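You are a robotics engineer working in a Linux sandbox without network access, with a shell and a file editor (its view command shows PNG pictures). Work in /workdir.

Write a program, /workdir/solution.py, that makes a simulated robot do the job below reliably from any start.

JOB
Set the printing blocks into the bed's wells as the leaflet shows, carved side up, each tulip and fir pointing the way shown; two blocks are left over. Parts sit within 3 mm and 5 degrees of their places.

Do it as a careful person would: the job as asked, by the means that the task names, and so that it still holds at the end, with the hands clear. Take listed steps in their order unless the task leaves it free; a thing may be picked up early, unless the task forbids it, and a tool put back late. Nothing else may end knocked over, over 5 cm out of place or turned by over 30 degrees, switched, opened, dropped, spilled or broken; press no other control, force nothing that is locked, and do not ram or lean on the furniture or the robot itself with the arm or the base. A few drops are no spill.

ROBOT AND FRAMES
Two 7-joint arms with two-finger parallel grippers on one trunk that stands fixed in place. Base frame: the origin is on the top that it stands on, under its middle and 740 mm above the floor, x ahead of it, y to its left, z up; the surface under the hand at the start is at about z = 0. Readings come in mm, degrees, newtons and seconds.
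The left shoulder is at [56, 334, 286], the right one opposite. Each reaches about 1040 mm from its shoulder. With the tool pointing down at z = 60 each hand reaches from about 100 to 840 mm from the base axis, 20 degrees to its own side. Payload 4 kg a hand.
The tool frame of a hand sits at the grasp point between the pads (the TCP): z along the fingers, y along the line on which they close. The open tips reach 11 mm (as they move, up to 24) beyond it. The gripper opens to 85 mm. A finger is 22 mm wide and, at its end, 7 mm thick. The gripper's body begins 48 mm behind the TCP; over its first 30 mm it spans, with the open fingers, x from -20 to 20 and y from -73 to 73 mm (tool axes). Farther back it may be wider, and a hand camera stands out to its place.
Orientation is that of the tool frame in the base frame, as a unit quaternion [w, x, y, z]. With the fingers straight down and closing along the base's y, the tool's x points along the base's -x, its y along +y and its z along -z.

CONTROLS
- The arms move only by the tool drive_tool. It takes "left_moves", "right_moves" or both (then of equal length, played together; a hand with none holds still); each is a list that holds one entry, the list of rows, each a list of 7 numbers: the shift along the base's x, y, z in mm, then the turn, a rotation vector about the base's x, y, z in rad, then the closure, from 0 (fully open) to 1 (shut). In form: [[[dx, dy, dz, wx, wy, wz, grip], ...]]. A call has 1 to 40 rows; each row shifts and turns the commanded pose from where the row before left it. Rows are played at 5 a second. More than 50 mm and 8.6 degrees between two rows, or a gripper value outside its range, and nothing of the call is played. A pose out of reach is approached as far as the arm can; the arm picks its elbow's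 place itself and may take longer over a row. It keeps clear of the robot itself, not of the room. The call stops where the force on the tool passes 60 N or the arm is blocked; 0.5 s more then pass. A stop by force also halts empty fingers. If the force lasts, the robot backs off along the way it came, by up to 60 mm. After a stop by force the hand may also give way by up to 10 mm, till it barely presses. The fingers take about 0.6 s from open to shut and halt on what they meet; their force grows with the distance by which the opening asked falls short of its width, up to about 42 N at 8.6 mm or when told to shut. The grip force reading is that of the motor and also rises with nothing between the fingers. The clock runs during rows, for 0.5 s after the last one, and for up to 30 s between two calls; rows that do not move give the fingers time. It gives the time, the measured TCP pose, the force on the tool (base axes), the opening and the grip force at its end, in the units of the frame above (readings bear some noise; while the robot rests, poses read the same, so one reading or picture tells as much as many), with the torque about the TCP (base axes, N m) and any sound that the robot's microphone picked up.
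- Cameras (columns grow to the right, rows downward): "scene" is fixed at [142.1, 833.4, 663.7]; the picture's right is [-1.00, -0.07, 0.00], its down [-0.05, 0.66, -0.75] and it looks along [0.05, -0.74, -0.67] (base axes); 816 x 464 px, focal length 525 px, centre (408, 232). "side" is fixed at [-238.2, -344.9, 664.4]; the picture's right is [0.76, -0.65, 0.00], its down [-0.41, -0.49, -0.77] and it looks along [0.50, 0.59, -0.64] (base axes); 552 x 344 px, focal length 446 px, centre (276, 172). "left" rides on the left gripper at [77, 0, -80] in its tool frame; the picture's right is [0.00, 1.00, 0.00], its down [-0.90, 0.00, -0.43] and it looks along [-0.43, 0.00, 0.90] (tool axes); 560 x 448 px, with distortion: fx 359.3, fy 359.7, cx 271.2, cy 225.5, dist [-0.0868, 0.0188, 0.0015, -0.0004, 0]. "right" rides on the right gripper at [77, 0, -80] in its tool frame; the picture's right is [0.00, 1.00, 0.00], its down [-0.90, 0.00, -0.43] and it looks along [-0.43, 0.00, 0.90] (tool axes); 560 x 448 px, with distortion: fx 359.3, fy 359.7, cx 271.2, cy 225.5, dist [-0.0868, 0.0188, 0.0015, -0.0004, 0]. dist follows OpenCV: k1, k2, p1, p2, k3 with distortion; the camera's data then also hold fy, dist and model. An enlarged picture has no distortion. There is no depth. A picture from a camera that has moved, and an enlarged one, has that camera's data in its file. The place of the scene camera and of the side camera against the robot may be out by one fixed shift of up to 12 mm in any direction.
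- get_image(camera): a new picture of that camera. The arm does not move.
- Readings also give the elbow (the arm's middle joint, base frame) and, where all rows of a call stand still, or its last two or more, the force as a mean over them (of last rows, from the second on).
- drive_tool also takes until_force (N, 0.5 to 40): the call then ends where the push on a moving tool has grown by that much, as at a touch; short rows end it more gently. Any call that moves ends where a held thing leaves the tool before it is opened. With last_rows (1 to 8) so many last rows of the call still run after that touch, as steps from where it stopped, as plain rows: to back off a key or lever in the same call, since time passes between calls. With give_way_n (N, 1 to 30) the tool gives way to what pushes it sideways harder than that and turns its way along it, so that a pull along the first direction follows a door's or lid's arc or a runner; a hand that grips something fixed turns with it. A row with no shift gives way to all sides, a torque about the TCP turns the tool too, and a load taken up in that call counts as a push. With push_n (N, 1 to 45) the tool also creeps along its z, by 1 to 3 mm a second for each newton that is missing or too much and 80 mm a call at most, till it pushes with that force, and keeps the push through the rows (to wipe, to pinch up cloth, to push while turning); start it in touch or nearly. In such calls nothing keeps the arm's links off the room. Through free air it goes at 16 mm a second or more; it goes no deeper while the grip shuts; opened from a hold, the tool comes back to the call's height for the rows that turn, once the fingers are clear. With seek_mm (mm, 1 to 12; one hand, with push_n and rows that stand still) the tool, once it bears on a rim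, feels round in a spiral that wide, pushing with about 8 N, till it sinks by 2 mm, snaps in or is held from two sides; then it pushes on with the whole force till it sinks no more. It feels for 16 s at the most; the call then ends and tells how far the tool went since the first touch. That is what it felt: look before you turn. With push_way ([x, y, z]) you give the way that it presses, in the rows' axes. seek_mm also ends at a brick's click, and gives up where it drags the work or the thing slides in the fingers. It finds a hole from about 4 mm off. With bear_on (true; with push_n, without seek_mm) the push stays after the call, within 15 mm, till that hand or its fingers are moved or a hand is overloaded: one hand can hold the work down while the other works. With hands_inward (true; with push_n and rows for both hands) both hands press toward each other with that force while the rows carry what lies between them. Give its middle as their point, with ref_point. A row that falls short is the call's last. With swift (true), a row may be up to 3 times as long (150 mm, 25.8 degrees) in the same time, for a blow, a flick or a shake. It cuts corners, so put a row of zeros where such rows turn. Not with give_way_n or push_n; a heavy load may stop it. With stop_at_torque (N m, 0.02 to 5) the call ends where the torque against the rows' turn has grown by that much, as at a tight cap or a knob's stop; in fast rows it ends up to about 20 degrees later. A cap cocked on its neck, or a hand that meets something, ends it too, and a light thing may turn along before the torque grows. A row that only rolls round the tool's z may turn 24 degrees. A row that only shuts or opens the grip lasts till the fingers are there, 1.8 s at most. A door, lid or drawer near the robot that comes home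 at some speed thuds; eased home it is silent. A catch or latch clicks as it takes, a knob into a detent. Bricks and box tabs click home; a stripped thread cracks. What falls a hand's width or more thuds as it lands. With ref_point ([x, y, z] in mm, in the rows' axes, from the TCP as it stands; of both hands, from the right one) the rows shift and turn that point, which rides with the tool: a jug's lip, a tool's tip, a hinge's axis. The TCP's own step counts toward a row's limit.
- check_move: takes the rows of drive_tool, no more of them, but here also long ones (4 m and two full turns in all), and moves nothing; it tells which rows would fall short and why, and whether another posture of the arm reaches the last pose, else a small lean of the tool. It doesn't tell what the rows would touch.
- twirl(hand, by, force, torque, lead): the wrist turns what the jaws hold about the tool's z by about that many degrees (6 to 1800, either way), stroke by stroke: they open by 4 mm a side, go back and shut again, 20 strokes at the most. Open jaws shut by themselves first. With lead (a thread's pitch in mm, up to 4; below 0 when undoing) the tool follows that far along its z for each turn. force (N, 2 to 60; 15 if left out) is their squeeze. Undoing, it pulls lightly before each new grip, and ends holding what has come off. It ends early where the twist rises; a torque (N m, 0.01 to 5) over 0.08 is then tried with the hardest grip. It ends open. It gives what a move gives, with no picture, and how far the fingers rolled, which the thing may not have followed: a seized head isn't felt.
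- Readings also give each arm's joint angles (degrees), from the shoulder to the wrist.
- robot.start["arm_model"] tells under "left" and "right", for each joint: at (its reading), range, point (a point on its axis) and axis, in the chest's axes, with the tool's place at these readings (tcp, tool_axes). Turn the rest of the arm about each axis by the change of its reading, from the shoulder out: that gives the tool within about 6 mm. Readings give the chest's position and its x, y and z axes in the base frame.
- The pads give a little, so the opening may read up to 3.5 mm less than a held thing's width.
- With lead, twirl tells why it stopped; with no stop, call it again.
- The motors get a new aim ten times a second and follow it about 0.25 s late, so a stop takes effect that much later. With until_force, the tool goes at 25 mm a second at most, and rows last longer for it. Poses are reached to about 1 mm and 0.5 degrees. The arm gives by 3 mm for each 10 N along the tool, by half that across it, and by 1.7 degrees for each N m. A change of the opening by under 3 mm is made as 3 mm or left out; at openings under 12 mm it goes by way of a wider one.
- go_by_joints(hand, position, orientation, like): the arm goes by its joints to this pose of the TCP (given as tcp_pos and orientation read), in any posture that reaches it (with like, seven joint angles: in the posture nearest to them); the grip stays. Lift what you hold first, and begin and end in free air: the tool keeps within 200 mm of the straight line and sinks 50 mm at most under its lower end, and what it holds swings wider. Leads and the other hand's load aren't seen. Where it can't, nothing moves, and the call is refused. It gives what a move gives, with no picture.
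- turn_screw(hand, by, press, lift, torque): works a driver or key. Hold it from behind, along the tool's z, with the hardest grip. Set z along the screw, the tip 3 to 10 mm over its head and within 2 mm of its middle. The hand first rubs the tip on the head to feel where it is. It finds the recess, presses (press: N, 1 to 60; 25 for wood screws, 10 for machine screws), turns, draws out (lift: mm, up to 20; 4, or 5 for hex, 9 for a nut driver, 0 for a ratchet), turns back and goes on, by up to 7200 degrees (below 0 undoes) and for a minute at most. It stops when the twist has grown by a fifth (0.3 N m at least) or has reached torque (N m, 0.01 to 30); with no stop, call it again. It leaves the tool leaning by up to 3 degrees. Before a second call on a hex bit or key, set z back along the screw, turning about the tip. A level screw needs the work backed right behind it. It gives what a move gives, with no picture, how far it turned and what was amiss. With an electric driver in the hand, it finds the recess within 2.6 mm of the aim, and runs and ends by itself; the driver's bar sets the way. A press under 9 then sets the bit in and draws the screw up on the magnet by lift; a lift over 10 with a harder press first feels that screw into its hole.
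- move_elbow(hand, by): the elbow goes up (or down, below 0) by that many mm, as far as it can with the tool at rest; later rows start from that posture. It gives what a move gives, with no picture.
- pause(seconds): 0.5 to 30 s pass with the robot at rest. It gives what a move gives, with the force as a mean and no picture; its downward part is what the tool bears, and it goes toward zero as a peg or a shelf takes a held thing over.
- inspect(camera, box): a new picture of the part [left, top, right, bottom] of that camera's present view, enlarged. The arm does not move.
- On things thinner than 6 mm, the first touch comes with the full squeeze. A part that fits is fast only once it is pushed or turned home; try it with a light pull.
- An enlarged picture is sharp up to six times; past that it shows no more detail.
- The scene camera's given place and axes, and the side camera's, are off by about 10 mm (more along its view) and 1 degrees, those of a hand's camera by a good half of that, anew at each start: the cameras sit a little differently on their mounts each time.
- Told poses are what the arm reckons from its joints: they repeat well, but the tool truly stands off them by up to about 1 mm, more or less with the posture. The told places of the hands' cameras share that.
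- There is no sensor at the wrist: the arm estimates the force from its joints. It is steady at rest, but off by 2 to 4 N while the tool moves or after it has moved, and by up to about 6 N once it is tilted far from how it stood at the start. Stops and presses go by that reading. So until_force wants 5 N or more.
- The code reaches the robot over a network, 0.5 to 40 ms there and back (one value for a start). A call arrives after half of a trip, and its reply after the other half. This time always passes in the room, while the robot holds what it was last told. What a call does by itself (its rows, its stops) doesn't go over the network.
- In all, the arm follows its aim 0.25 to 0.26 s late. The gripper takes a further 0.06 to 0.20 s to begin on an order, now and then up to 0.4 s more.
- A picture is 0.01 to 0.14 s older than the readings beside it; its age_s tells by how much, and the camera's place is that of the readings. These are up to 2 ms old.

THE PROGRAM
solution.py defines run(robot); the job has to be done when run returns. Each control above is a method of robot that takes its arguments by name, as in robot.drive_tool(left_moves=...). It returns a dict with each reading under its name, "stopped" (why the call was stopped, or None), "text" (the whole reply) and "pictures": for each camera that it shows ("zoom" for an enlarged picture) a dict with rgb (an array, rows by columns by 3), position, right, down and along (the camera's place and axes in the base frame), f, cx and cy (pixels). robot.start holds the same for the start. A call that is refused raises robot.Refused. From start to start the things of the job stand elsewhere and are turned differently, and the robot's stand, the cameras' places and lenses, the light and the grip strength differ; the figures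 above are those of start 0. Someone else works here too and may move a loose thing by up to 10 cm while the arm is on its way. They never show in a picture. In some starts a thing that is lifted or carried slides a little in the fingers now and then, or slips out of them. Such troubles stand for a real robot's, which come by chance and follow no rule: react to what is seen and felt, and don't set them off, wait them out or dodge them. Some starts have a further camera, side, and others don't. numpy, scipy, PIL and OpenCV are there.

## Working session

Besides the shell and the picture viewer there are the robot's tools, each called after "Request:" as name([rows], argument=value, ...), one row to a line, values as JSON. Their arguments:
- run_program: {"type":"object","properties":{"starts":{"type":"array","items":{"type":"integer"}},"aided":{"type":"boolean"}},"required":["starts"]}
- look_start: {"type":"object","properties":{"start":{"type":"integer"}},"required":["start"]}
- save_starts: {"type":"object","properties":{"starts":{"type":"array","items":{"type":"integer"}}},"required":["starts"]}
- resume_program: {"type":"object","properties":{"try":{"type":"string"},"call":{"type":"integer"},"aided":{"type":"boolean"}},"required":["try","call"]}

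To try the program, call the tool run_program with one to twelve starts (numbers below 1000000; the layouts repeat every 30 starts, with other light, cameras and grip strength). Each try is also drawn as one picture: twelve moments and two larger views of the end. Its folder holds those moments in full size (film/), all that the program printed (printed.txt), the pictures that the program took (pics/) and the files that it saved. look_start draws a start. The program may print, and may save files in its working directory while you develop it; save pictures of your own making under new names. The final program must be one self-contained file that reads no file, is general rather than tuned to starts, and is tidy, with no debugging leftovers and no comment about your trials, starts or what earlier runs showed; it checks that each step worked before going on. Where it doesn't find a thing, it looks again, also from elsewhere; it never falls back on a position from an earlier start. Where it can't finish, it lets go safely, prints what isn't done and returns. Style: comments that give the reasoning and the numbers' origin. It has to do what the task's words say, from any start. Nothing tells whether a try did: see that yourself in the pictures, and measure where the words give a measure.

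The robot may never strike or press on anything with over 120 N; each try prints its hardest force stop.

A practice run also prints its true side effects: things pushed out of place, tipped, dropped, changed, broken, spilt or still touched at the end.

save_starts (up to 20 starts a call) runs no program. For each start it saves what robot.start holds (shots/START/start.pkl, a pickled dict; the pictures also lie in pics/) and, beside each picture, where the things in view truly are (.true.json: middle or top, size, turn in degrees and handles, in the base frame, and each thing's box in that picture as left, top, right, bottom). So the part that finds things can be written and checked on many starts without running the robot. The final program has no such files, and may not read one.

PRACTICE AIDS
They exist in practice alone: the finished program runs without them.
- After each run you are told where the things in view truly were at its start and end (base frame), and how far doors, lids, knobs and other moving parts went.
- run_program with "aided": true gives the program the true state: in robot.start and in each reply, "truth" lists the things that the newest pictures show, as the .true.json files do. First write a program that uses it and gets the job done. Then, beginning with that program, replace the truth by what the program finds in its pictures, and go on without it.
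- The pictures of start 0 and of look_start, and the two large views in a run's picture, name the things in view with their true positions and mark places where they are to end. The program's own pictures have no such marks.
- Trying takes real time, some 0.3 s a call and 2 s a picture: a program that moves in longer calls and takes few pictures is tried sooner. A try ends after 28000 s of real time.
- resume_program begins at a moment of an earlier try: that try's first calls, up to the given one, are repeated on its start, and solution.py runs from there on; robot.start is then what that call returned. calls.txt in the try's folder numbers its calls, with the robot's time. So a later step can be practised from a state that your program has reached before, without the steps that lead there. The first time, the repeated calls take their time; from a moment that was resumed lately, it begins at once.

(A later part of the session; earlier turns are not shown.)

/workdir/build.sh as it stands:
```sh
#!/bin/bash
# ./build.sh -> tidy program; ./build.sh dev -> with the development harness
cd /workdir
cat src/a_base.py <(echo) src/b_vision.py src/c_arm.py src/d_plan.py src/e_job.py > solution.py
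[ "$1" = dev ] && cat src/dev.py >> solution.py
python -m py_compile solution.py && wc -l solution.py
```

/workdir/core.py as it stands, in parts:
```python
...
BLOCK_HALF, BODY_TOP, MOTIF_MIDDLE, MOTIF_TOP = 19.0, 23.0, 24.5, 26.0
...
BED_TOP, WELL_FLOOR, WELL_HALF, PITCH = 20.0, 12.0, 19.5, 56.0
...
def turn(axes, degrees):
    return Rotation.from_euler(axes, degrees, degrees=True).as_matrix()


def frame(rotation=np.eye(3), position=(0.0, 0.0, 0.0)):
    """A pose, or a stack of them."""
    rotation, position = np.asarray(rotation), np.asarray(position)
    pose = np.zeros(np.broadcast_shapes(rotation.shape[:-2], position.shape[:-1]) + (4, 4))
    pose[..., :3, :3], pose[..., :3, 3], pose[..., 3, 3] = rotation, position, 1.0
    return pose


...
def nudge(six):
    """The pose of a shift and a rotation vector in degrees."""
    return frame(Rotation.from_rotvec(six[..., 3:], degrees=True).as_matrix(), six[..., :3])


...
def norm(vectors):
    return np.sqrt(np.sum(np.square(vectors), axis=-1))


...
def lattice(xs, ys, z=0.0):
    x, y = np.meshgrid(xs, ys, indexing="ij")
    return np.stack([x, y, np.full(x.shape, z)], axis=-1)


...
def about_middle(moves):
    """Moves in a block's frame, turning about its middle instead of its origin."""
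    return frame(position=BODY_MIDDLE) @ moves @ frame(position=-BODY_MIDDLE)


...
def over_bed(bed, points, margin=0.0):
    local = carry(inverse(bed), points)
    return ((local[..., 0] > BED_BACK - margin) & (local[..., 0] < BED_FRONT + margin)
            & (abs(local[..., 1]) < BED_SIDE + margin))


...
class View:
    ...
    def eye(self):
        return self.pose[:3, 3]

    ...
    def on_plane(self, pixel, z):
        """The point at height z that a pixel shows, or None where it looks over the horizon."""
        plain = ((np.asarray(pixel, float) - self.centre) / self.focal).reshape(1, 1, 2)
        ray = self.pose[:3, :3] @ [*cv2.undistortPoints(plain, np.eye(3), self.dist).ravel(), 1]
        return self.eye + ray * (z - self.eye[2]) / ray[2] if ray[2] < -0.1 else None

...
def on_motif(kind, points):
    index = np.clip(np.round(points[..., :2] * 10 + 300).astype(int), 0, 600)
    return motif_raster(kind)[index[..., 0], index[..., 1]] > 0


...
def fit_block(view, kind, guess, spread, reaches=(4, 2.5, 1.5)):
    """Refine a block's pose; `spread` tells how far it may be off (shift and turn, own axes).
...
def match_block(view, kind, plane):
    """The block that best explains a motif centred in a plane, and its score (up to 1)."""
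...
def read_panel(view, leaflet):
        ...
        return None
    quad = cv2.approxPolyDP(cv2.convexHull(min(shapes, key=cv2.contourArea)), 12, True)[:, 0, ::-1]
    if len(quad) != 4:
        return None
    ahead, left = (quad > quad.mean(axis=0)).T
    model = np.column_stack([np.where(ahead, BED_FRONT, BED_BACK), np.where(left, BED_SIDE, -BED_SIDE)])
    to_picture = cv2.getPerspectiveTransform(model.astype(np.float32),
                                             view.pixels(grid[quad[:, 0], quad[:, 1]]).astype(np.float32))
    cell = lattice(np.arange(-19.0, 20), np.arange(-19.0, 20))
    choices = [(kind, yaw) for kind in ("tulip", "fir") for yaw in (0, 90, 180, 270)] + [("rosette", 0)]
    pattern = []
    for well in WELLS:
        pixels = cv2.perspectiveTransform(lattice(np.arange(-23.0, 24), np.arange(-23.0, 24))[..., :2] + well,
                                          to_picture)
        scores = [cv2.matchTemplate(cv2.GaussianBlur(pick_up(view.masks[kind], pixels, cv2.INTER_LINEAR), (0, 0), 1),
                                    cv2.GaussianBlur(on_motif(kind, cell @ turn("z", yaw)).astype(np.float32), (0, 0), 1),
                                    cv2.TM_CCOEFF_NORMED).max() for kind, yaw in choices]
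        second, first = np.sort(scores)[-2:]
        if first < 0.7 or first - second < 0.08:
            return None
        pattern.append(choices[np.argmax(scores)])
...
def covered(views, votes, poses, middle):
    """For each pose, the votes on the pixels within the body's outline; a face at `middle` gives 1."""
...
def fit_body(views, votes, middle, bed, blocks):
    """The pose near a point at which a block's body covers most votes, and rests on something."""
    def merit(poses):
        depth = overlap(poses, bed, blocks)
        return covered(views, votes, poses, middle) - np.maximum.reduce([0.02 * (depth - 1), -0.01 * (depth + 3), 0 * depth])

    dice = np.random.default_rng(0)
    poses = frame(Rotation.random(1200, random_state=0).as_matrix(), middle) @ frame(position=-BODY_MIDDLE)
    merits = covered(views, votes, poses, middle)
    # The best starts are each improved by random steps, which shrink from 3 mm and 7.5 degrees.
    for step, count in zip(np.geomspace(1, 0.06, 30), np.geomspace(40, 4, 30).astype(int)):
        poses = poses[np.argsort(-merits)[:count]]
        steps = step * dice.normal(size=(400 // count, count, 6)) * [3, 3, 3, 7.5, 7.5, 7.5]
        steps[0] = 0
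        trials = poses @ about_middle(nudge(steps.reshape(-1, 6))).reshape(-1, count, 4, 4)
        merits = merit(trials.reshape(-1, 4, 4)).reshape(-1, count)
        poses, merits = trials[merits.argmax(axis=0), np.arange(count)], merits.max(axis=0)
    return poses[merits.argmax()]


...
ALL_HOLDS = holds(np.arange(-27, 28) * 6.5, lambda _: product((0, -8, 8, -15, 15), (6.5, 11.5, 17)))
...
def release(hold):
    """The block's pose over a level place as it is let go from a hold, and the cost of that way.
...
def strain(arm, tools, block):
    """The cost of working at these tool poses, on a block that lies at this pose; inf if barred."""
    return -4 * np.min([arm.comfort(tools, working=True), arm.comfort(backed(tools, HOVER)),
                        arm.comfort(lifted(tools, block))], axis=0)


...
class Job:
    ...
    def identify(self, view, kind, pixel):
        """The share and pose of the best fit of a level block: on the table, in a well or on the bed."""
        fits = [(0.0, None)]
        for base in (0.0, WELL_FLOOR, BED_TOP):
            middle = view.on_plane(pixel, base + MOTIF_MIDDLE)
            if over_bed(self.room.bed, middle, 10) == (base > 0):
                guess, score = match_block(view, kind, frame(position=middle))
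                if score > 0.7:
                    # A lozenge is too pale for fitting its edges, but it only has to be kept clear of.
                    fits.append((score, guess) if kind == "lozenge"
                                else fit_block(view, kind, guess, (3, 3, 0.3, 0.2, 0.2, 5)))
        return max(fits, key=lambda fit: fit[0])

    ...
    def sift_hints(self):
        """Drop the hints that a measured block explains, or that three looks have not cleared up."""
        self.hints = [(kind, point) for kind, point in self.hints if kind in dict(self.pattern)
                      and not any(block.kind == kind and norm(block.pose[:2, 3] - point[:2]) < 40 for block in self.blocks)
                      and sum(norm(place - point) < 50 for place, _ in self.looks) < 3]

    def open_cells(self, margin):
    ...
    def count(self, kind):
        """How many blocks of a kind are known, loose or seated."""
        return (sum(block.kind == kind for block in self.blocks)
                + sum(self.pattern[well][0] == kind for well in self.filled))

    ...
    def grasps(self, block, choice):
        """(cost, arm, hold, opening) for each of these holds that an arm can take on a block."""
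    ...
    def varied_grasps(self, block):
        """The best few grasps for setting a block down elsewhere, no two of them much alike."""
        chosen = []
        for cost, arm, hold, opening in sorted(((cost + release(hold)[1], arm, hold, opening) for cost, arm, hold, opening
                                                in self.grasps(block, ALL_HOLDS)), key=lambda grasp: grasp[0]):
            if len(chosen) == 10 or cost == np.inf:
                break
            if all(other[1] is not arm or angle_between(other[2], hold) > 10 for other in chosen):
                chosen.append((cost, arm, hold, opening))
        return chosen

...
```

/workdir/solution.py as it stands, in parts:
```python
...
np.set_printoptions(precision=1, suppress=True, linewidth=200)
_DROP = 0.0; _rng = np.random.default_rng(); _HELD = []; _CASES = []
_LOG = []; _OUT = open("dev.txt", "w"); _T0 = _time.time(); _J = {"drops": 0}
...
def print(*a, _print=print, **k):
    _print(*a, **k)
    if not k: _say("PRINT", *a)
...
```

```bash
cd /workdir; ls runs/013_start4; for s in 4 9 15 21; do echo "== $s"; grep -B9 -A9 "fingers missed" runs/013_start$s/dev.txt | grep -v "pic\|look_at\|foresee" | cut -c1-215; done
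```

```text
calls.txt
dev.txt
film
film.png
log.pkl
pics
printed.txt
solution.py
== 4
  79.8   #60 drive left 10  [173.7 527.8 103.5] q [-39  21  39 135 -27  43  -4] F [-1 -1  2] w 56.2  
  79.8 identify rosette share 0.81 (389.3 420.1 -0.0 y24.8 t0.0)
  79.8 identify lozenge share 0.74 (295.7 323.0 0.0 y90.0 t0.0)
  79.8 notice t(176.1 510.8 -0.0 y-75.1 t0.0) l(295.7 323.0 0.0 y90.0 t0.0) | known 10 hints [('t', 328, -147)]
  83.4   #62 drive left 4 {'until_force': 12} [174.7 514.4  34.7] q [-49  32  26 141 -47  28  13] F [ 1 -1  0] w 56.2  
  84.8   #63 drive left 1  [174.7 514.4  34.8] q [-50  32  26 141 -47  28  13] F [ 0 -1  0] w 0.0  
  85.9   #64 drive left 1  [174.7 514.4  34.7] q [-50  32  26 141 -47  28  13] F [ 0 -1  0] w 55.9  
  87.2   #65 drive left 4  [170.3 528.3 103.6] q [-40  21  39 135 -28  43  -4] F [ 0 -1  0] w 55.9  
  87.2 PRINT Looking for the tulip block, as the fingers missed it.
  88.3   #66 drive left 3  [170.2 528.5 133.9] q [-36  16  42 133 -22  48 -10] F [ 0 -1  1] w 55.9  
  88.3 LOCATE tulip [170.3 528.3   0. ]
  90.1   #68 drive left 5  [140.  583.3 215.8] q [-39  10  49 119 -15  66 -24] F [ 0 -2  0] w 84.7  
  90.1 notice t(95.4 555.9 -0.0 y-74.7 t0.0) l(299.1 326.1 0.0 y0.0 t0.0) | known 10 hints [('t', 328, -147)]
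  90.1 strongest_vote 1 views [-29.7 328.3  26. ] 0.00
  93.0   #71 drive left 9  [239.5 488.8 211.2] q [  44   23   80  124    1   62 -113] F [-2  0  4] w 84.7  
== 9
  69.5 notice t(396.4 321.9 -0.0 y-168.7 t0.0) f(214.7 329.6 -0.0 y-12.5 t0.0) | known 12 hints []
  69.5 plan_for well 1 rosette cost 11 left from (420.0 453.5 -0.0 y171.0 t0.0) to (320.3 233.6 12.0 y179.9 t0.0) st [  19.  381.   33. -118.   -0.    0.] open 56
  72.5   #50 drive left 8  [420.8 454.1 102.9] q [-16  27   5 115  -4  38 122] F [ 2 -2  0] w 55.7  
  72.5 notice r(418.7 453.1 0.0 y171.3 t0.0) l(297.5 402.0 0.0 y0.0 t0.0) | known 12 hints []
  76.1   #52 drive left 4 {'until_force': 12} [418.2 452.5  33.9] q [-17  36   3 119  -4  25 122] F [ 0 -2 -1] w 55.7  
  77.5   #53 drive left 1  [418.2 452.5  33.9] q [-17  36   3 119  -4  25 122] F [ 0 -2 -1] w 0.0  
  78.6   #54 drive left 1  [418.3 452.6  33.9] q [-17  36   3 119  -4  25 122] F [ 0 -2 -1] w 55.7  
  79.9   #55 drive left 4  [418.2 452.  103.6] q [-15  26   5 116  -4  37 122] F [ 0 -2 -2] w 55.7  
  79.9 PRINT Looking for the rosette block, as the fingers missed it.
  81.0   #56 drive left 3  [418.1 452.5 134. ] q [-15  23   6 114  -3  43 121] F [ 0 -2 -1] w 55.7  
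  81.0 LOCATE rosette [418.2 452.    0. ]
  82.6   #58 drive left 5  [413.2 435.5 225.1] q [-14  13   4 107  -1  59 122] F [0 1 0] w 85.3  
  82.6 identify tulip share 0.80 (191.3 441.6 -0.0 y41.4 t0.0)
  82.6 notice t(191.3 441.6 -0.0 y41.4 t0.0) r(386.1 377.8 0.0 y-13.5 t0.0) | known 13 hints []
  82.6 strongest_vote 1 views [218.2 252.   26. ] 0.00
  86.6   #61 drive left 16  [481.  451.1 216.1] q [ 2 31 26 85 -9 77 25] F [ 1 -1  0] w 85.3  
== 15
 167.5 notice  | known 7 hints []
 167.5 plan_for well 7 tulip cost 25 right from (222.1 -205.7 0.0 y-162.8 t0.0) to (319.4 22.2 12.0 y-89.8 t0.0) st [ 32. 269.  35. -15.  12.  -0.] open 56
 170.9   #133 drive right 12  [ 239.  -200.3  103.2] q [ 41  19  12 134 -10  40  -4] F [1 0 1] w 56.8  
 170.9 notice t(221.5 -206.2 -0.0 y-162.8 t0.0) f(143.8 -200.5 0.0 y-8.6 t0.0) | known 7 hints []
 174.7   #135 drive right 4 {'until_force': 12} [ 224.7 -206.    34.6] q [ 38  31   7 140 -17  22   3] F [ 1 -1  1] w 56.8  
 176.0   #136 drive right 1  [ 224.7 -206.    35. ] q [ 38  31   7 140 -17  22   3] F [ 1 -1  1] w 0.0  
 177.1   #137 drive right 1  [ 224.6 -206.    35. ] q [ 38  31   7 140 -17  22   3] F [ 1 -1  1] w 56.4  
 178.4   #138 drive right 4  [ 239.2 -200.8  103.5] q [ 42  19  13 134 -10  40  -3] F [0 0 0] w 56.4  
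 178.4 PRINT Looking for the tulip block, as the fingers missed it.
 179.5   #139 drive right 3  [ 238.7 -201.3  133.6] q [ 43  14  14 132  -8  47  -6] F [ 0 -1 -1] w 56.4  
 179.5 LOCATE tulip [ 239.2 -200.8    0. ]
 181.1   #141 drive right 5  [ 301.9 -201.   217.7] q [ 39  10  19 115  -8  67 -16] F [ 0 -1  0] w 85.2  
 181.1 notice t(314.8 -238.3 0.0 y-171.6 t0.0) | known 7 hints []
 181.1 strongest_vote 1 views [  39.2 -400.8   26. ] 0.00
 184.9   #144 drive right 14  [ 239.2 -138.1  217.4] q [ 52   8  -3 118   8  65  31] F [ 0 -2  1] w 85.2  
== 21
  69.9 notice t(578.1 283.5 0.0 y71.4 t0.0) l(515.2 376.7 0.0 y50.0 t0.0) | known 11 hints [('f', 454, 574)]
  69.9 plan_for well 1 rosette cost 20 right from (254.3 133.6 -0.0 y44.5 t0.0) to (462.0 293.0 12.0 y44.7 t0.0) st [ 72. 426.  35. -27. -15.  -0.] open 56
  72.9   #51 drive right 9  [238.6 118.5 103. ] q [ 92  32  27 111 -17  26 -12] F [ 0  0 -2] w 56.0  
  72.9 identify fir share 0.70 (227.4 286.0 0.0 y41.9 t0.0)
  72.9 notice f(227.4 286.0 0.0 y41.9 t0.0) r(255.0 133.8 -0.0 y44.1 t0.0) r(349.2 37.7 -0.0 y-107.4 t0.0) | known 11 hints [('f', 454, 574)]
  76.5   #53 drive right 4 {'until_force': 12} [250.  129.3  46.3] q [ 86  40  21 111 -20  19  -9] F [-1  1  0] w 56.0 STOP row 4 (right hand): the force on the tool changed by as much as was a 
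  77.3   #54 drive right 1  [249.4 128.3  46.5] q [ 86  40  21 111 -20  19  -9] F [-1  0  0] w 56.0  
  78.6   #55 drive right 4  [236.7 116.1 114.8] q [ 92  31  27 111 -15  28 -14] F [ 0  0 -1] w 56.0  
  78.6 PRINT Looking for the rosette block, as the fingers missed it.
  79.7   #56 drive right 3  [236.5 116.6 144.8] q [ 94  28  29 109 -12  33 -15] F [-1 -1  1] w 56.0  
  79.7 LOCATE rosette [236.7 116.1   0. ]
  81.2   #58 drive right 4  [248.6 126.5 226. ] q [ 78  29  16  84  -8  68 -15] F [ 1 -1 -1] w 84.7  
  81.2 notice t(17.5 168.5 -0.0 y143.7 t0.0) f(227.2 285.8 0.0 y41.9 t0.0) f(106.4 248.6 0.0 y-31.8 t0.0) r(348.7 38.0 -0.0 y72.7 t0.0) r(205.8 163.9 0.0 y-140.6 t0.0) | known 11 hints [('f', 454, 574)]
  81.2 strongest_vote 1 views [ 36.7 -83.9  26. ] 0.00
  85.4   #61 drive right 16  [182.  148.7 217.1] q [78 33 -7 80 16 73 60] F [ 0 -1 -1] w 84.7  
```

View /workdir/runs/013_start21/film.png

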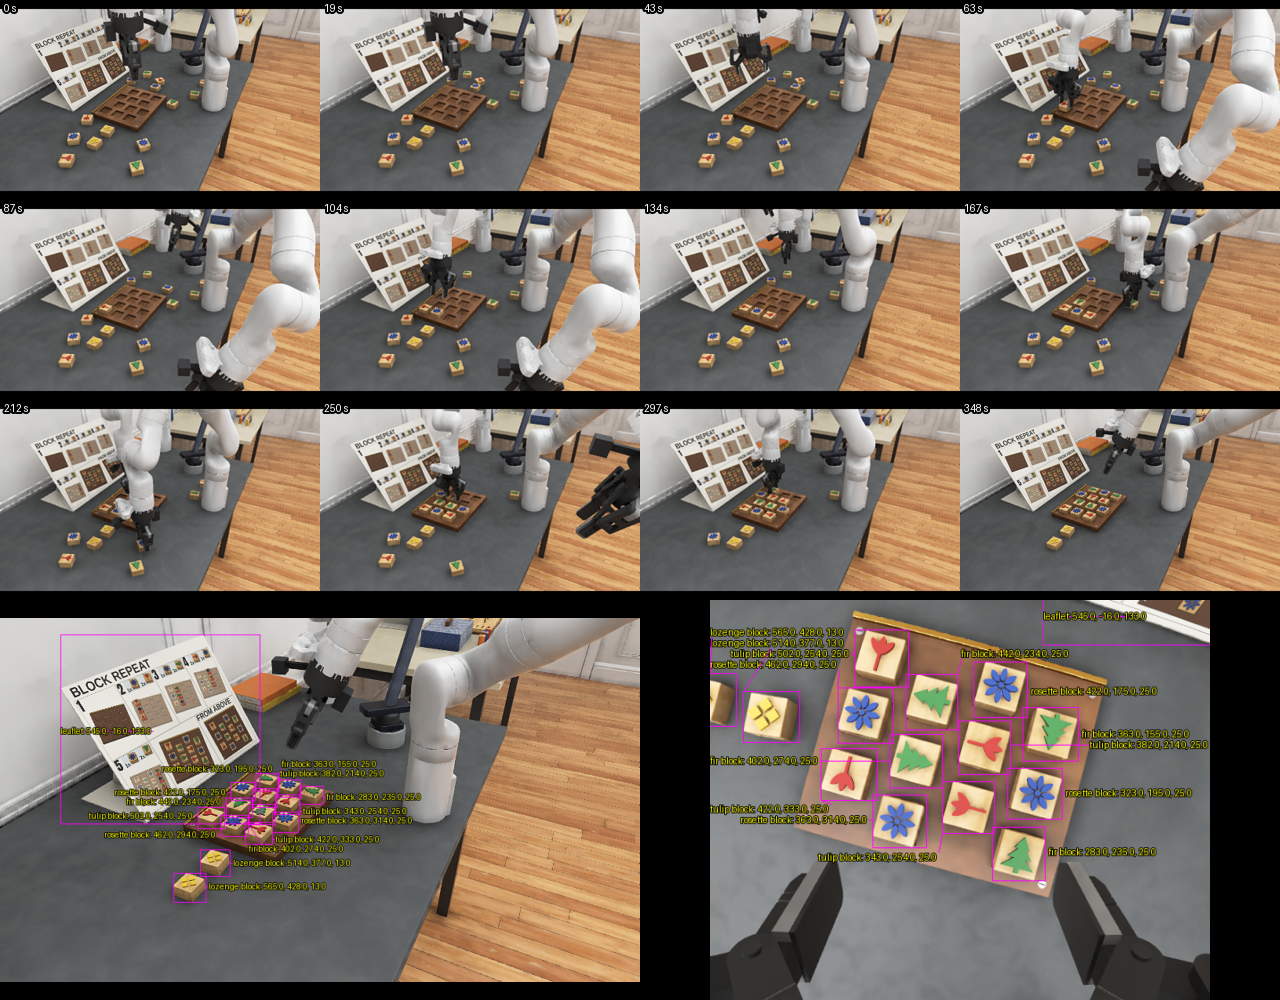

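```bash
cd /workdir && ./build.sh && cat > lint.py <<'EOF'
import ast,re,collections
src=open('solution.py').read(); T=ast.parse(src)
for i,l in enumerate(src.split('\n'),1):
    if len(l)>120 or l!=l.rstrip(): print(i,len(l),l.strip()[:150])
words=collections.Counter(re.findall(r'[A-Za-z_]\w*',re.sub(r'#.*','',src)))
names=set()
for n in ast.walk(T):
    if isinstance(n,(ast.FunctionDef,ast.ClassDef)): names.add(n.name)
    if isinstance(n,(ast.Import,ast.ImportFrom)): names|={a.asname or a.name for a in n.names}
    if isinstance(n,ast.Name) and isinstance(n.ctx,ast.Store): names.add(n.id)
    if isinstance(n,ast.Attribute) and isinstance(n.ctx,ast.Store): names.add(n.attr)
print('used once:',[n for n in names if words[n]<2])
for f in ast.walk(T):
    if isinstance(f,ast.FunctionDef):
        loads={n.id for n in ast.walk(f) if isinstance(n,ast.Name) and isinstance(n.ctx,ast.Load)}
        st={n.id for n in ast.walk(f) if isinstance(n,ast.Name) and isinstance(n.ctx,ast.Store)}|{a.arg for a in f.args.args}
        u=st-loads-{'_','self'}
        if u: print('unused in',f.name,u)
print([m.start() for m in re.finditer(r'\n\n\n\n',src)], re.findall(r'.*(?:start \d|trial|earlier run|debug).*',src))
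EOF
python lint.py
```

```text
1869 solution.py
593 122 cv2.GaussianBlur(on_motif(kind, cell @ turn("z", yaw)).astype(np.float32), (0, 0), 1),
675 125 return covered(views, votes, poses, middle) - np.maximum.reduce([0.02 * (depth - 1), -0.01 * (depth + 3), 0 * depth])
1013 123 joints = joints + np.degrees(jacobian.T @ np.linalg.solve(jacobian @ jacobian.T + 1e-5 * np.eye(6), error))
1490 123 and not any(block.kind == kind and norm(block.pose[:2, 3] - point[:2]) < 40 for block in self.blocks)
1615 122 for cost, arm, hold, opening in sorted(((cost + release(hold)[1], arm, hold, opening) for cost, arm, hold, opening
1634 126 + strain(arm, places @ end @ hold, places) for (cost, arm, hold, _), end in zip(firsts, ends)])
1719 121 share, pose = fit_block(view, kind, guess, [*(1 - 0.5 * across)[:2], 3, *(0.2 + 0.2 * across)], (6, 4, 2.5, 1.5))
1721 123 share, pose = fit_block(view, kind, guess, [*(6 - 5.5 * across), *(0.3 + 8 * across)], (14, 9, 6, 4, 2.5, 1.5))
used once: []
[6270] ['        trials = poses @ about_middle(nudge(steps.reshape(-1, 6))).reshape(-1, count, 4, 4)', '        merits = merit(trials.reshape(-1, 4, 4)).reshape(-1, count)', '        poses, merits = trials[merits.argmax(axis=0), np.arange(count)], merits.max(axis=0)']
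```

```bash
cd /workdir && python - <<'EOF'
import re,glob,numpy as np
err=[]
for d in sorted(glob.glob('runs/013_start*')):
    txt=open(d+'/dev.txt').read()
    P=np.array([[float(a),float(b)] for a,b in re.findall(r' l\((-?[\d.]+) (-?[\d.]+)',txt)])
    low={(float(a),float(b)):float(s) for s,a,b in re.findall(r'identify lozenge share ([\d.]+) \((-?[\d.]+) (-?[\d.]+)',txt)}
    T=np.array([(297,330),(297,402),(297,280),(297,352),(297,230),(297,302),(514,377),(565,428)])
    s=int(d.split('start')[1]); T=T[{13:[2,3],14:[4,5],15:[4,5],11:[6,7],21:[6,7]}.get(s,[0,1])]
    e=np.linalg.norm(P[:,None]-T,axis=2).min(axis=1)
    print(s,len(P),'max %.1f'%e.max(),[(round(x,1),low.get(tuple(p),'hi')) for x,p in zip(e,P) if x>3])
EOF
for d in runs/013_start*; do echo -n "$d: remedies $(grep -c "push_n" $d/dev.txt) seek $(grep -c seek_mm $d/dev.txt) stops $(grep -c STOP $d/dev.txt) maxF "; grep -o "F \[[^]]*\]" $d/dev.txt | tr -d 'F[]' | awk '{f=sqrt($1*$1+$2*$2+$3*$3); if(f>m)m=f} END{printf "%.0f",m}'; echo -n " min held share "; grep measure_held $d/dev.txt | awk '{print $NF}' | sort -n | head -1 | tr '\n' ' '; echo -n " sits False $(grep -c 'sits_in.*False' $d/dev.txt)"; echo -n " calib "; grep "fit_bed count" $d/dev.txt | head -2 | awk '{printf "%s ",$4}'; echo; done
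```

```text
11 17 max 5.2 [(np.float64(3.2), 'hi'), (np.float64(4.0), 0.8), (np.float64(5.2), 0.75)]
13 14 max 2.6 []
14 21 max 7.3 [(np.float64(3.1), 'hi'), (np.float64(3.3), 'hi'), (np.float64(7.3), 0.73), (np.float64(3.2), 0.82), (np.float64(5.0), 0.79)]
15 16 max 3.8 [(np.float64(3.8), 0.8)]
17 14 max 2.4 []
18 13 max 4.1 [(np.float64(3.2), 'hi'), (np.float64(3.7), 0.71), (np.float64(3.4), 'hi'), (np.float64(4.1), 0.8)]
21 16 max 3.1 [(np.float64(3.1), 0.74)]
22 16 max 4.0 [(np.float64(4.0), 0.74)]
23 17 max 3.9 [(np.float64(3.9), 'hi')]
4 20 max 7.1 [(np.float64(4.4), 0.82), (np.float64(7.1), 0.74), (np.float64(4.4), 'hi')]
6 19 max 49.9 [(np.float64(49.7), 'hi'), (np.float64(49.9), 'hi')]
9 19 max 5.0 [(np.float64(5.0), 0.74)]
runs/013_start11: remedies 1 seek 0 stops 0 maxF 17 min held share 0.90  sits False 1 calib 1188 1216 
runs/013_start13: remedies 1 seek 0 stops 1 maxF 19 min held share 0.83  sits False 1 calib 1167 908 
runs/013_start14: remedies 1 seek 0 stops 3 maxF 15 min held share 0.87  sits False 1 calib 1066 1018 
runs/013_start15: remedies 1 seek 0 stops 2 maxF 12 min held share 0.97  sits False 1 calib 1095 1106 
runs/013_start17: remedies 0 seek 0 stops 2 maxF 11 min held share 0.87  sits False 0 calib 1179 1181 
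runs/013_start18: remedies 0 seek 0 stops 0 maxF 14 min held share 0.94  sits False 0 calib 966 1138 
runs/013_start21: remedies 3 seek 0 stops 1 maxF 20 min held share 0.82  sits False 3 calib 1233 1172 
runs/013_start22: remedies 0 seek 0 stops 1 maxF 13 min held share 0.93  sits False 0 calib 1168 1135 
runs/013_start23: remedies 1 seek 0 stops 2 maxF 16 min held share 0.89  sits False 1 calib 1159 1019 
runs/013_start4: remedies 1 seek 0 stops 1 maxF 14 min held share 0.85  sits False 1 calib 1180 1183 
runs/013_start6: remedies 1 seek 0 stops 2 maxF 16 min held share 0.92  sits False 1 calib 1093 1124 
runs/013_start9: remedies 1 seek 0 stops 1 maxF 17 min held share 0.92  sits False 1 calib 1158 1113 
```

```bash
cd /workdir && grep -n " l(" runs/013_start6/dev.txt | grep -o "^[0-9]*:.\{7\}\| l([^)]*)" | tr '\n' ' ' | cut -c1-1500; grep -B4 "l(29[0-9]\.[0-9] \(28\|45\|35\|37\|38\)" runs/013_start6/dev.txt | cut -c1-200
```

```text
39:  36.7   l(297.5 330.7 0.0 y5.0 t0.0)  l(297.6 403.0 0.0 y0.0 t0.0) 43:  36.7   l(296.6 329.6 0.0 y5.0 t0.0)  l(295.9 403.2 0.0 y0.0 t0.0) 44:  36.7   l(296.2 330.9 0.0 y5.0 t0.0)  l(295.8 403.3 0.0 y0.0 t0.0) 82:  77.5   l(296.2 331.2 0.0 y5.0 t0.0)  l(296.2 403.7 0.0 y0.0 t0.0) 103:  99.7   l(295.0 331.4 0.0 y10.0 t0.0)  l(296.5 403.9 0.0 y0.0 t0.0) 122: 117.2   l(295.7 331.7 0.0 y0.0 t0.0) 158: 154.1   l(297.0 404.4 0.0 y0.0 t0.0) 162: 157.3   l(297.2 401.6 0.0 y0.0 t0.0) 180: 174.8   l(295.4 402.4 0.0 y90.0 t0.0) 212: 217.9   l(296.1 329.9 0.0 y5.0 t0.0) 265: 288.2   l(295.8 280.3 20.0 y0.0 t0.0) 269: 291.1   l(297.4 329.3 0.0 y5.0 t0.0)  l(297.6 402.2 0.0 y0.0 t0.0) 286: 308.8   l(288.5 280.8 20.0 y90.0 t0.0) 
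 286.9   #202 drive right 1  [291.   63.1  46.7] q [ 71  38  23 116 -50  28 -99] F [ 0 -1  2] w 46.0  
 288.2   #203 drive right 4  [290.4  47.6 113.1] q [  76   29   32  115  -40   36 -107] F [1 0 1] w 46.0  
 288.2   #204 pic44 right
 288.2 sits_in 10 True share 1.00 err [-0.2 -0.   0.  -0.7 -0.2 -0.5]
 288.2 notice l(295.8 280.3 20.0 y0.0 t0.0) | known 4 hints []
```

```bash
cd /workdir && cp -r src src_013 && python - <<'EOF'
def sub(path,pairs):
    s=open(path).read()
    for a,b in pairs:
        assert s.count(a)==1,(path,a,s.count(a))
        s=s.replace(a,b)
    open(path,'w').write(s)
sub('src/e_job.py',[
('''        fits = [(0.0, None)]
        for base in (0.0, WELL_FLOOR, BED_TOP):
''','''        if kind == "lozenge":
            # It is too pale for fitting its edges; but it stays on the table, and is only to be kept clear of.
            pose, score = match_block(view, kind, frame(position=view.on_plane(pixel, MOTIF_MIDDLE)))
            return score if score > 0.77 and not over_bed(self.room.bed, pose[:3, 3]) else 0.0, pose
        fits = [(0.0, None)]
        for base in (0.0, WELL_FLOOR, BED_TOP):
'''),
('''                    # A lozenge is too pale for fitting its edges, but it only has to be kept clear of.
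                    fits.append((score, guess) if kind == "lozenge"
                                else fit_block(view, kind, guess, (3, 3, 0.3, 0.2, 0.2, 5)))''',
'''                    fits.append(fit_block(view, kind, guess, (3, 3, 0.3, 0.2, 0.2, 5)))'''),
('''        self.hints = [(kind, point) for kind, point in self.hints if kind in dict(self.pattern)
                      and not any(block.kind == kind and norm(block.pose[:2, 3] - point[:2]) < 40 for block in self.blocks)
                      and sum(norm(place - point) < 50 for place, _ in self.looks) < 3]
''','''        def is_open(kind, point):
            explained = any(block.kind == kind and norm(block.pose[:2, 3] - point[:2]) < 40 for block in self.blocks)
            return not explained and sum(norm(place - point) < 50 for place, _ in self.looks) < 3

        self.hints = [(kind, point) for kind, point in self.hints if kind in dict(self.pattern) and is_open(kind, point)]
'''.replace("        self.hints = [(kind, point) for kind, point in self.hints if kind in dict(self.pattern) and is_open(kind, point)]","        self.hints = [hint for hint in self.hints if hint[0] in dict(self.pattern) and is_open(*hint)]")),
('''        chosen = []
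        for cost, arm, hold, opening in sorted(((cost + release(hold)[1], arm, hold, opening) for cost, arm, hold, opening
                                                in self.grasps(block, ALL_HOLDS)), key=lambda grasp: grasp[0]):
''','''        grasps = [(cost + release(hold)[1], arm, hold, opening)
                  for cost, arm, hold, opening in self.grasps(block, ALL_HOLDS)]
        chosen = []
        for cost, arm, hold, opening in sorted(grasps, key=lambda grasp: grasp[0]):
'''),
('''                               + strain(arm, places @ end @ hold, places) for (cost, arm, hold, _), end in zip(firsts, ends)])
''','''                               + strain(arm, places @ end @ hold, places)
                               for (cost, arm, hold, _), end in zip(firsts, ends)])
'''),
('''        share, pose = fit_block(view, kind, guess, [*(1 - 0.5 * across)[:2], 3, *(0.2 + 0.2 * across)], (6, 4, 2.5, 1.5))
        if share < 0.8:
            share, pose = fit_block(view, kind, guess, [*(6 - 5.5 * across), *(0.3 + 8 * across)], (14, 9, 6, 4, 2.5, 1.5))
''','''        as_gripped = [*(1 - 0.5 * across)[:2], 3, *(0.2 + 0.2 * across)]
        share, pose = fit_block(view, kind, guess, as_gripped, (6, 4, 2.5, 1.5))
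        if share < 0.8:
            as_slid = [*(6 - 5.5 * across), *(0.3 + 8 * across)]
            share, pose = fit_block(view, kind, guess, as_slid, (14, 9, 6, 4, 2.5, 1.5))
'''),
])
sub('src/c_arm.py',[
('''                joints = joints + np.degrees(jacobian.T @ np.linalg.solve(jacobian @ jacobian.T + 1e-5 * np.eye(6), error))
''','''                damped = jacobian @ jacobian.T + 1e-5 * np.eye(6)
                joints = joints + np.degrees(jacobian.T @ np.linalg.solve(damped, error))
''')])
sub('src/b_vision.py',[
('''    cell = lattice(np.arange(-19.0, 20), np.arange(-19.0, 20))
    choices = [(kind, yaw) for kind in ("tulip", "fir") for yaw in (0, 90, 180, 270)] + [("rosette", 0)]
''','''    cell = lattice(np.arange(-19.0, 20), np.arange(-19.0, 20))
    choices = [(kind, yaw) for kind in ("tulip", "fir") for yaw in (0, 90, 180, 270)] + [("rosette", 0)]
    templates = [cv2.GaussianBlur(on_motif(kind, cell @ turn("z", yaw)).astype(np.float32), (0, 0), 1)
                 for kind, yaw in choices]
'''),
('''                                    cv2.GaussianBlur(on_motif(kind, cell @ turn("z", yaw)).astype(np.float32), (0, 0), 1),
                                    cv2.TM_CCOEFF_NORMED).max() for kind, yaw in choices]
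''','''                                    template, cv2.TM_CCOEFF_NORMED).max()
                  for (kind, _), template in zip(choices, templates)]
'''),
('''        return covered(views, votes, poses, middle) - np.maximum.reduce([0.02 * (depth - 1), -0.01 * (depth + 3), 0 * depth])
''','''        sunk, afloat = np.maximum(depth - 1, 0), np.maximum(-depth - 3, 0)  # it may rest on its 3 mm motif
        return covered(views, votes, poses, middle) - 0.02 * sunk - 0.01 * afloat
'''),
('''        trials = poses @ about_middle(nudge(steps.reshape(-1, 6))).reshape(-1, count, 4, 4)
        merits = merit(trials.reshape(-1, 4, 4)).reshape(-1, count)
        poses, merits = trials[merits''','''        moved = poses @ about_middle(nudge(steps.reshape(-1, 6))).reshape(-1, count, 4, 4)
        merits = merit(moved.reshape(-1, 4, 4)).reshape(-1, count)
        poses, merits = moved[merits'''),
("    # The best starts are each improved","    # The best guesses are each improved"),
])
EOF
sed -i 's/ <(echo) src/ src/' build.sh; ./build.sh && python lint.py && cp solution.py core.py && python t13.py; sed -n '166,178p' solution.py; grep -n "^# ----" -B3 solution.py | grep -v "^--" | cut -c1-80
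```

```text
1880 solution.py
used once: []
[] []
3 can 12 hit 5 false 0 blobs 56 share 0.94 2s
5 can 12 hit 12 false 0 blobs 51 share 0.92 1s
8 can 8 hit 8 false 0 blobs 50 share 0.94 2s
19 can 10 hit 10 false 0 blobs 56 share 0.90 2s
1 can 4 hit 4 false 0 blobs 37 share 0.95 1s
7 can 6 hit 5 false 0 blobs 40 share 0.90 1s
10 can 6 hit 6 false 0 blobs 51 share 0.91 2s
28 can 8 hit 7 false 0 blobs 51 share 0.93 2s
12 can 7 hit 7 false 0 blobs 57 share 0.94 2s
2 can 16 hit 16 false 0 blobs 50 share 0.90 2s
16 can 13 hit 13 false 0 blobs 37 share 0.93 2s
27 can 12 hit 11 false 0 blobs 45 share 0.92 1s
            & (abs(local[..., 1]) < BED_SIDE + margin))


def sheet_of(leaflet):
    """The printed side's frame: x up the sheet, y to the reader's left, z out of the paper."""
    return leaflet @ frame(turn("y", -SHEET_SLANT))


# ---- Pictures ----

CLEAR_OF_FINGERS = 0.65  # the fingers, as grey as the table, fill the lowest third of a hand picture


17-from scipy.optimize import least_squares
18-from scipy.spatial.transform import Rotation, Slerp
19-
20:# ---- The things of the job, as measured in calibrated close-ups and by touc
61-    """A block is neither in the fingers nor at a known place; the text says 
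62-
63-
64:# ---- Poses ----
171-    return leaflet @ frame(turn("y", -SHEET_SLANT))
172-
173-
174:# ---- Pictures ----
280-    return unit(samples - np.mean(samples, axis=-1, keepdims=True))
281-
282-
283:# ---- Fitting known outlines to edges ----
426-    return *unpack(values), int(np.sum(abs(misses(values)) < 0.7))
427-
428-
429:# ---- Finding things without a first guess ----
600-    return pattern
601-
602-
603:# ---- A fallen block, which may lie any way up and show no motif ----
706-
707-    turns = about_middle(frame(turn("ZX", list(product((0, 90, 180, 270), (0
708-    return max(product(HALF_OUTLINE, body @ turns), key=evidence)
709:# ---- The robot and what it has to keep clear of ----
1184-        return poses[(self.comfort(poses) == 0) & self.in_sight((poses @ se
1185-
1186-
1187:# ---- Grasps ----
1292-def turned_like(pose, model):
1293-    """The pose of a fourfold block, turned by quarters to be most like ano
1294-    return pose @ level(0, 0, 0, 90 * round(yaw_of(inverse(pose) @ model) /
1295:# ---- The job ----
```

```bash
cd /workdir && printf '\n\n' >> src/b_vision.py && printf '\n\n' >> src/d_plan.py && ./build.sh && python lint.py && ./build.sh dev && sed -i 's/^_DROP = 0.0/_DROP = 0.4/' solution.py && grep -n "^_DROP" solution.py
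```

```text
1884 solution.py
used once: []
[] []
1990 solution.py
1890:_DROP = 0.4; _rng = np.random.default_rng(); _HELD = []; _CASES = []
```

Request:
run_program(starts=[3,25,29])

```text
start 3: the program ran to its end; ended at 290 s after 219 calls; force stops 0; side effects: none; picture: runs/014_start3/film.png
truly, at the start (base frame, mm): tulip block middle [12.0, 156.0, 13.0], turned 34.0 degrees; rosette block middle [328.0, 65.0, 13.0], turned -48.0 degrees; tulip block middle [618.0, 372.0, 13.0], turned -1.0 degrees; fir block middle [152.0, 280.0, 13.0], turned -138.0 degrees; fir block middle [247.0, -18.0, 13.0], turned 77.0 degrees; rosette block middle [263.0, 122.0, 13.0], turned -44.0 degrees; rosette block middle [290.0, 417.0, 13.0], turned 35.0 degrees; tulip block middle [143.0, 86.0, 13.0], turned 56.0 degrees; tulip block middle [499.0, 521.0, 13.0], turned 24.0 degrees; fir block middle [178.0, 168.0, 13.0], turned -42.0 degrees; rosette block middle [701.0, 180.0, 13.0], turned 179.0 degrees; fir block middle [392.0, 531.0, 13.0], turned 67.0 degrees; leaflet middle [505.0, -2.0, 133.0], turned -134.0 degrees; lozenge block middle [514.0, 377.0, 13.0], turned 50.0 degrees; lozenge block middle [565.0, 428.0, 13.0], turned 46.0 degrees
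truly, at the end (base frame, mm): tulip block middle [343.0, 254.0, 25.0], turned -45.0 degrees; rosette block middle [462.0, 293.0, 25.0], turned -45.0 degrees; tulip block middle [502.0, 254.0, 25.0], turned -135.0 degrees; fir block middle [284.0, 234.0, 25.0], turned -135.0 degrees; fir block middle [402.0, 274.0, 25.0], turned 135.0 degrees; rosette block middle [362.0, 313.0, 25.0], turned -45.0 degrees; rosette block middle [422.0, 175.0, 25.0], turned 45.0 degrees; tulip block middle [383.0, 214.0, 25.0], turned 135.0 degrees; tulip block middle [421.0, 333.0, 25.0], turned 45.0 degrees; fir block middle [442.0, 234.0, 25.0], turned -45.0 degrees; rosette block middle [323.0, 195.0, 25.0], turned 135.0 degrees; fir block middle [363.0, 155.0, 25.0], turned 45.0 degrees; leaflet middle [505.0, -2.0, 133.0], turned -134.0 degrees; lozenge block middle [514.0, 377.0, 13.0], turned 50.0 degrees; lozenge block middle [565.0, 428.0, 13.0], turned 46.0 degrees
All twelve blocks sit in their wells.
sim 290 s, real 517 s, calls 219, pics 51

start 25: the program ran to its end; ended at 1074 s after 737 calls; force stops 0; side effects: none; picture: runs/014_start25/film.png
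truly, at the start (base frame, mm): tulip block middle [317.0, -387.0, 13.0], turned -67.0 degrees; rosette block middle [376.0, -125.0, 13.0], turned -7.0 degrees; tulip block middle [426.0, 273.0, 13.0], turned -162.0 degrees; fir block middle [115.0, -196.0, 13.0], turned -76.0 degrees; fir block middle [441.0, -155.0, 13.0], turned 117.0 degrees; rosette block middle [313.0, -164.0, 13.0], turned 1.0 degrees; rosette block middle [126.0, 167.0, 13.0], turned 102.0 degrees; tulip block middle [200.0, -169.0, 13.0], turned 30.0 degrees; tulip block middle [298.0, 413.0, 13.0], turned -45.0 degrees; fir block middle [149.0, -68.0, 13.0], turned -20.0 degrees; rosette block middle [496.0, 280.0, 13.0], turned -82.0 degrees; fir block middle [154.0, 235.0, 13.0], turned 82.0 degrees; leaflet middle [619.0, 5.0, 133.0], turned -96.0 degrees; sample ledger middle [660.0, -508.0, 30.0], turned -94.0 degrees; sample ledger middle [660.0, -515.0, 10.0], turned -94.0 degrees
truly, at the end (base frame, mm): tulip block middle [263.0, 22.0, 25.0], turned 0.0 degrees; rosette block middle [235.0, 78.0, 25.0], turned 0.0 degrees; tulip block middle [375.0, 134.0, 25.0], turned -90.0 degrees; fir block middle [235.0, -34.0, 25.0], turned -90.0 degrees; fir block middle [291.0, 78.0, 25.0], turned -180.0 degrees; rosette block middle [375.0, 22.0, 25.0], turned 0.0 degrees; rosette block middle [319.0, 134.0, 25.0], turned 90.0 degrees; tulip block middle [263.0, 134.0, 25.0], turned 90.0 degrees; tulip block middle [319.0, 22.0, 25.0], turned 180.0 degrees; fir block middle [347.0, 78.0, 25.0], turned 0.0 degrees; rosette block middle [291.0, -34.0, 25.0], turned -90.0 degrees; fir block middle [347.0, -34.0, 25.0], turned 90.0 degrees; lozenge block middle [297.0, 230.0, 13.0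], turned 95.0 degrees; leaflet middle [619.0, 5.0, 133.0], turned -96.0 degrees; lozenge block middle [297.0, 302.0, 13.0], turned 91.0 degrees
Looking for the tulip block, as it slipped out of the fingers.
Looking for the fir block, as it slipped out of the fingers.
Looking for the fir block, as it slipped out of the fingers.
Looking for the fir block, as it slipped out of the fingers.
Looking for the rosette block, as it slipped out of the fingers.
Looking for the tulip block, as it slipped out of the fingers.
Looking for the fir block, as it slipped out of the fingers.
Looking for the fir block, as it slipped out of the fingers.
Looking for the rosette block, as it slipped out of the fingers.
The rosette for well 11 has to wait: no rosette block was found.
Looking for the fir block, as it slipped out of the fingers.
Looking for the fir block, as it is not seen carved side up.
Looking for the fir block, as it is not seen carved side up.
Looking for the rosette block, as it slipped out of the fingers.
The fir for well 4 has to wait: a block that can't be grasped lies over the well.
Looking for the rosette block, as it was not seen in its place.
All twelve blocks sit in their wells.
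sim 1074 s, real 1795 s, calls 721, pics 182

start 29: the program ran to its end; ended at 760 s after 511 calls; force stops 0; side effects: none; picture: runs/014_start29/film.png
truly, at the start (base frame, mm): tulip block middle [77.0, -151.0, 13.0], turned -104.0 degrees; rosette block middle [397.0, -140.0, 13.0], turned -102.0 degrees; tulip block middle [372.0, 254.0, 13.0], turned -176.0 degrees; fir block middle [221.0, -183.0, 13.0], turned -145.0 degrees; fir block middle [409.0, -238.0, 13.0], turned -15.0 degrees; rosette block middle [326.0, -125.0, 13.0], turned -1.0 degrees; rosette block middle [113.0, 98.0, 13.0], turned 85.0 degrees; tulip block middle [338.0, -204.0, 13.0], turned -1.0 degrees; tulip block middle [321.0, 373.0, 13.0], turned 128.0 degrees; fir block middle [174.0, -113.0, 13.0], turned -128.0 degrees; rosette block middle [495.0, 267.0, 13.0], turned -113.0 degrees; fir block middle [219.0, 265.0, 13.0], turned 0.0 degrees; leaflet middle [571.0, -38.0, 133.0], turned -93.0 degrees; sample ledger middle [660.0, -508.0, 30.0], turned -94.0 degrees; sample ledger middle [660.0, -515.0, 10.0], turned -94.0 degrees
truly, at the end (base frame, mm): tulip block middle [263.0, 22.0, 25.0], turned 0.0 degrees; rosette block middle [375.0, 22.0, 25.0], turned -89.0 degrees; tulip block middle [263.0, 134.0, 25.0], turned 90.0 degrees; fir block middle [235.0, -34.0, 25.0], turned -90.0 degrees; fir block middle [347.0, -34.0, 25.0], turned 90.0 degrees; rosette block middle [235.0, 78.0, 25.0], turned 0.0 degrees; rosette block middle [319.0, 134.0, 25.0], turned -180.0 degrees; tulip block middle [375.0, 134.0, 25.0], turned -90.0 degrees; tulip block middle [319.0, 22.0, 25.0], turned -180.0 degrees; fir block middle [291.0, 78.0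, 25.0], turned -180.0 degrees; rosette block middle [291.0, -34.0, 25.0], turned -90.0 degrees; fir block middle [347.0, 78.0, 25.0], turned 0.0 degrees; lozenge block middle [297.0, 230.0, 13.0], turned 95.0 degrees; lozenge block middle [297.0, 302.0, 13.0], turned 91.0 degrees; leaflet middle [571.0, -38.0, 133.0], turned -93.0 degrees
Looking for the rosette block, as it slipped out of the fingers.
Looking for the rosette block, as it slipped out of the fingers.
Looking for the fir block, as it slipped out of the fingers.
The fir for well 12 has to wait: no fir block was found.
The fir for well 12 has to wait: no fir block was found.
All twelve blocks sit in their wells.
sim 760 s, real 1291 s, calls 505, pics 149
```

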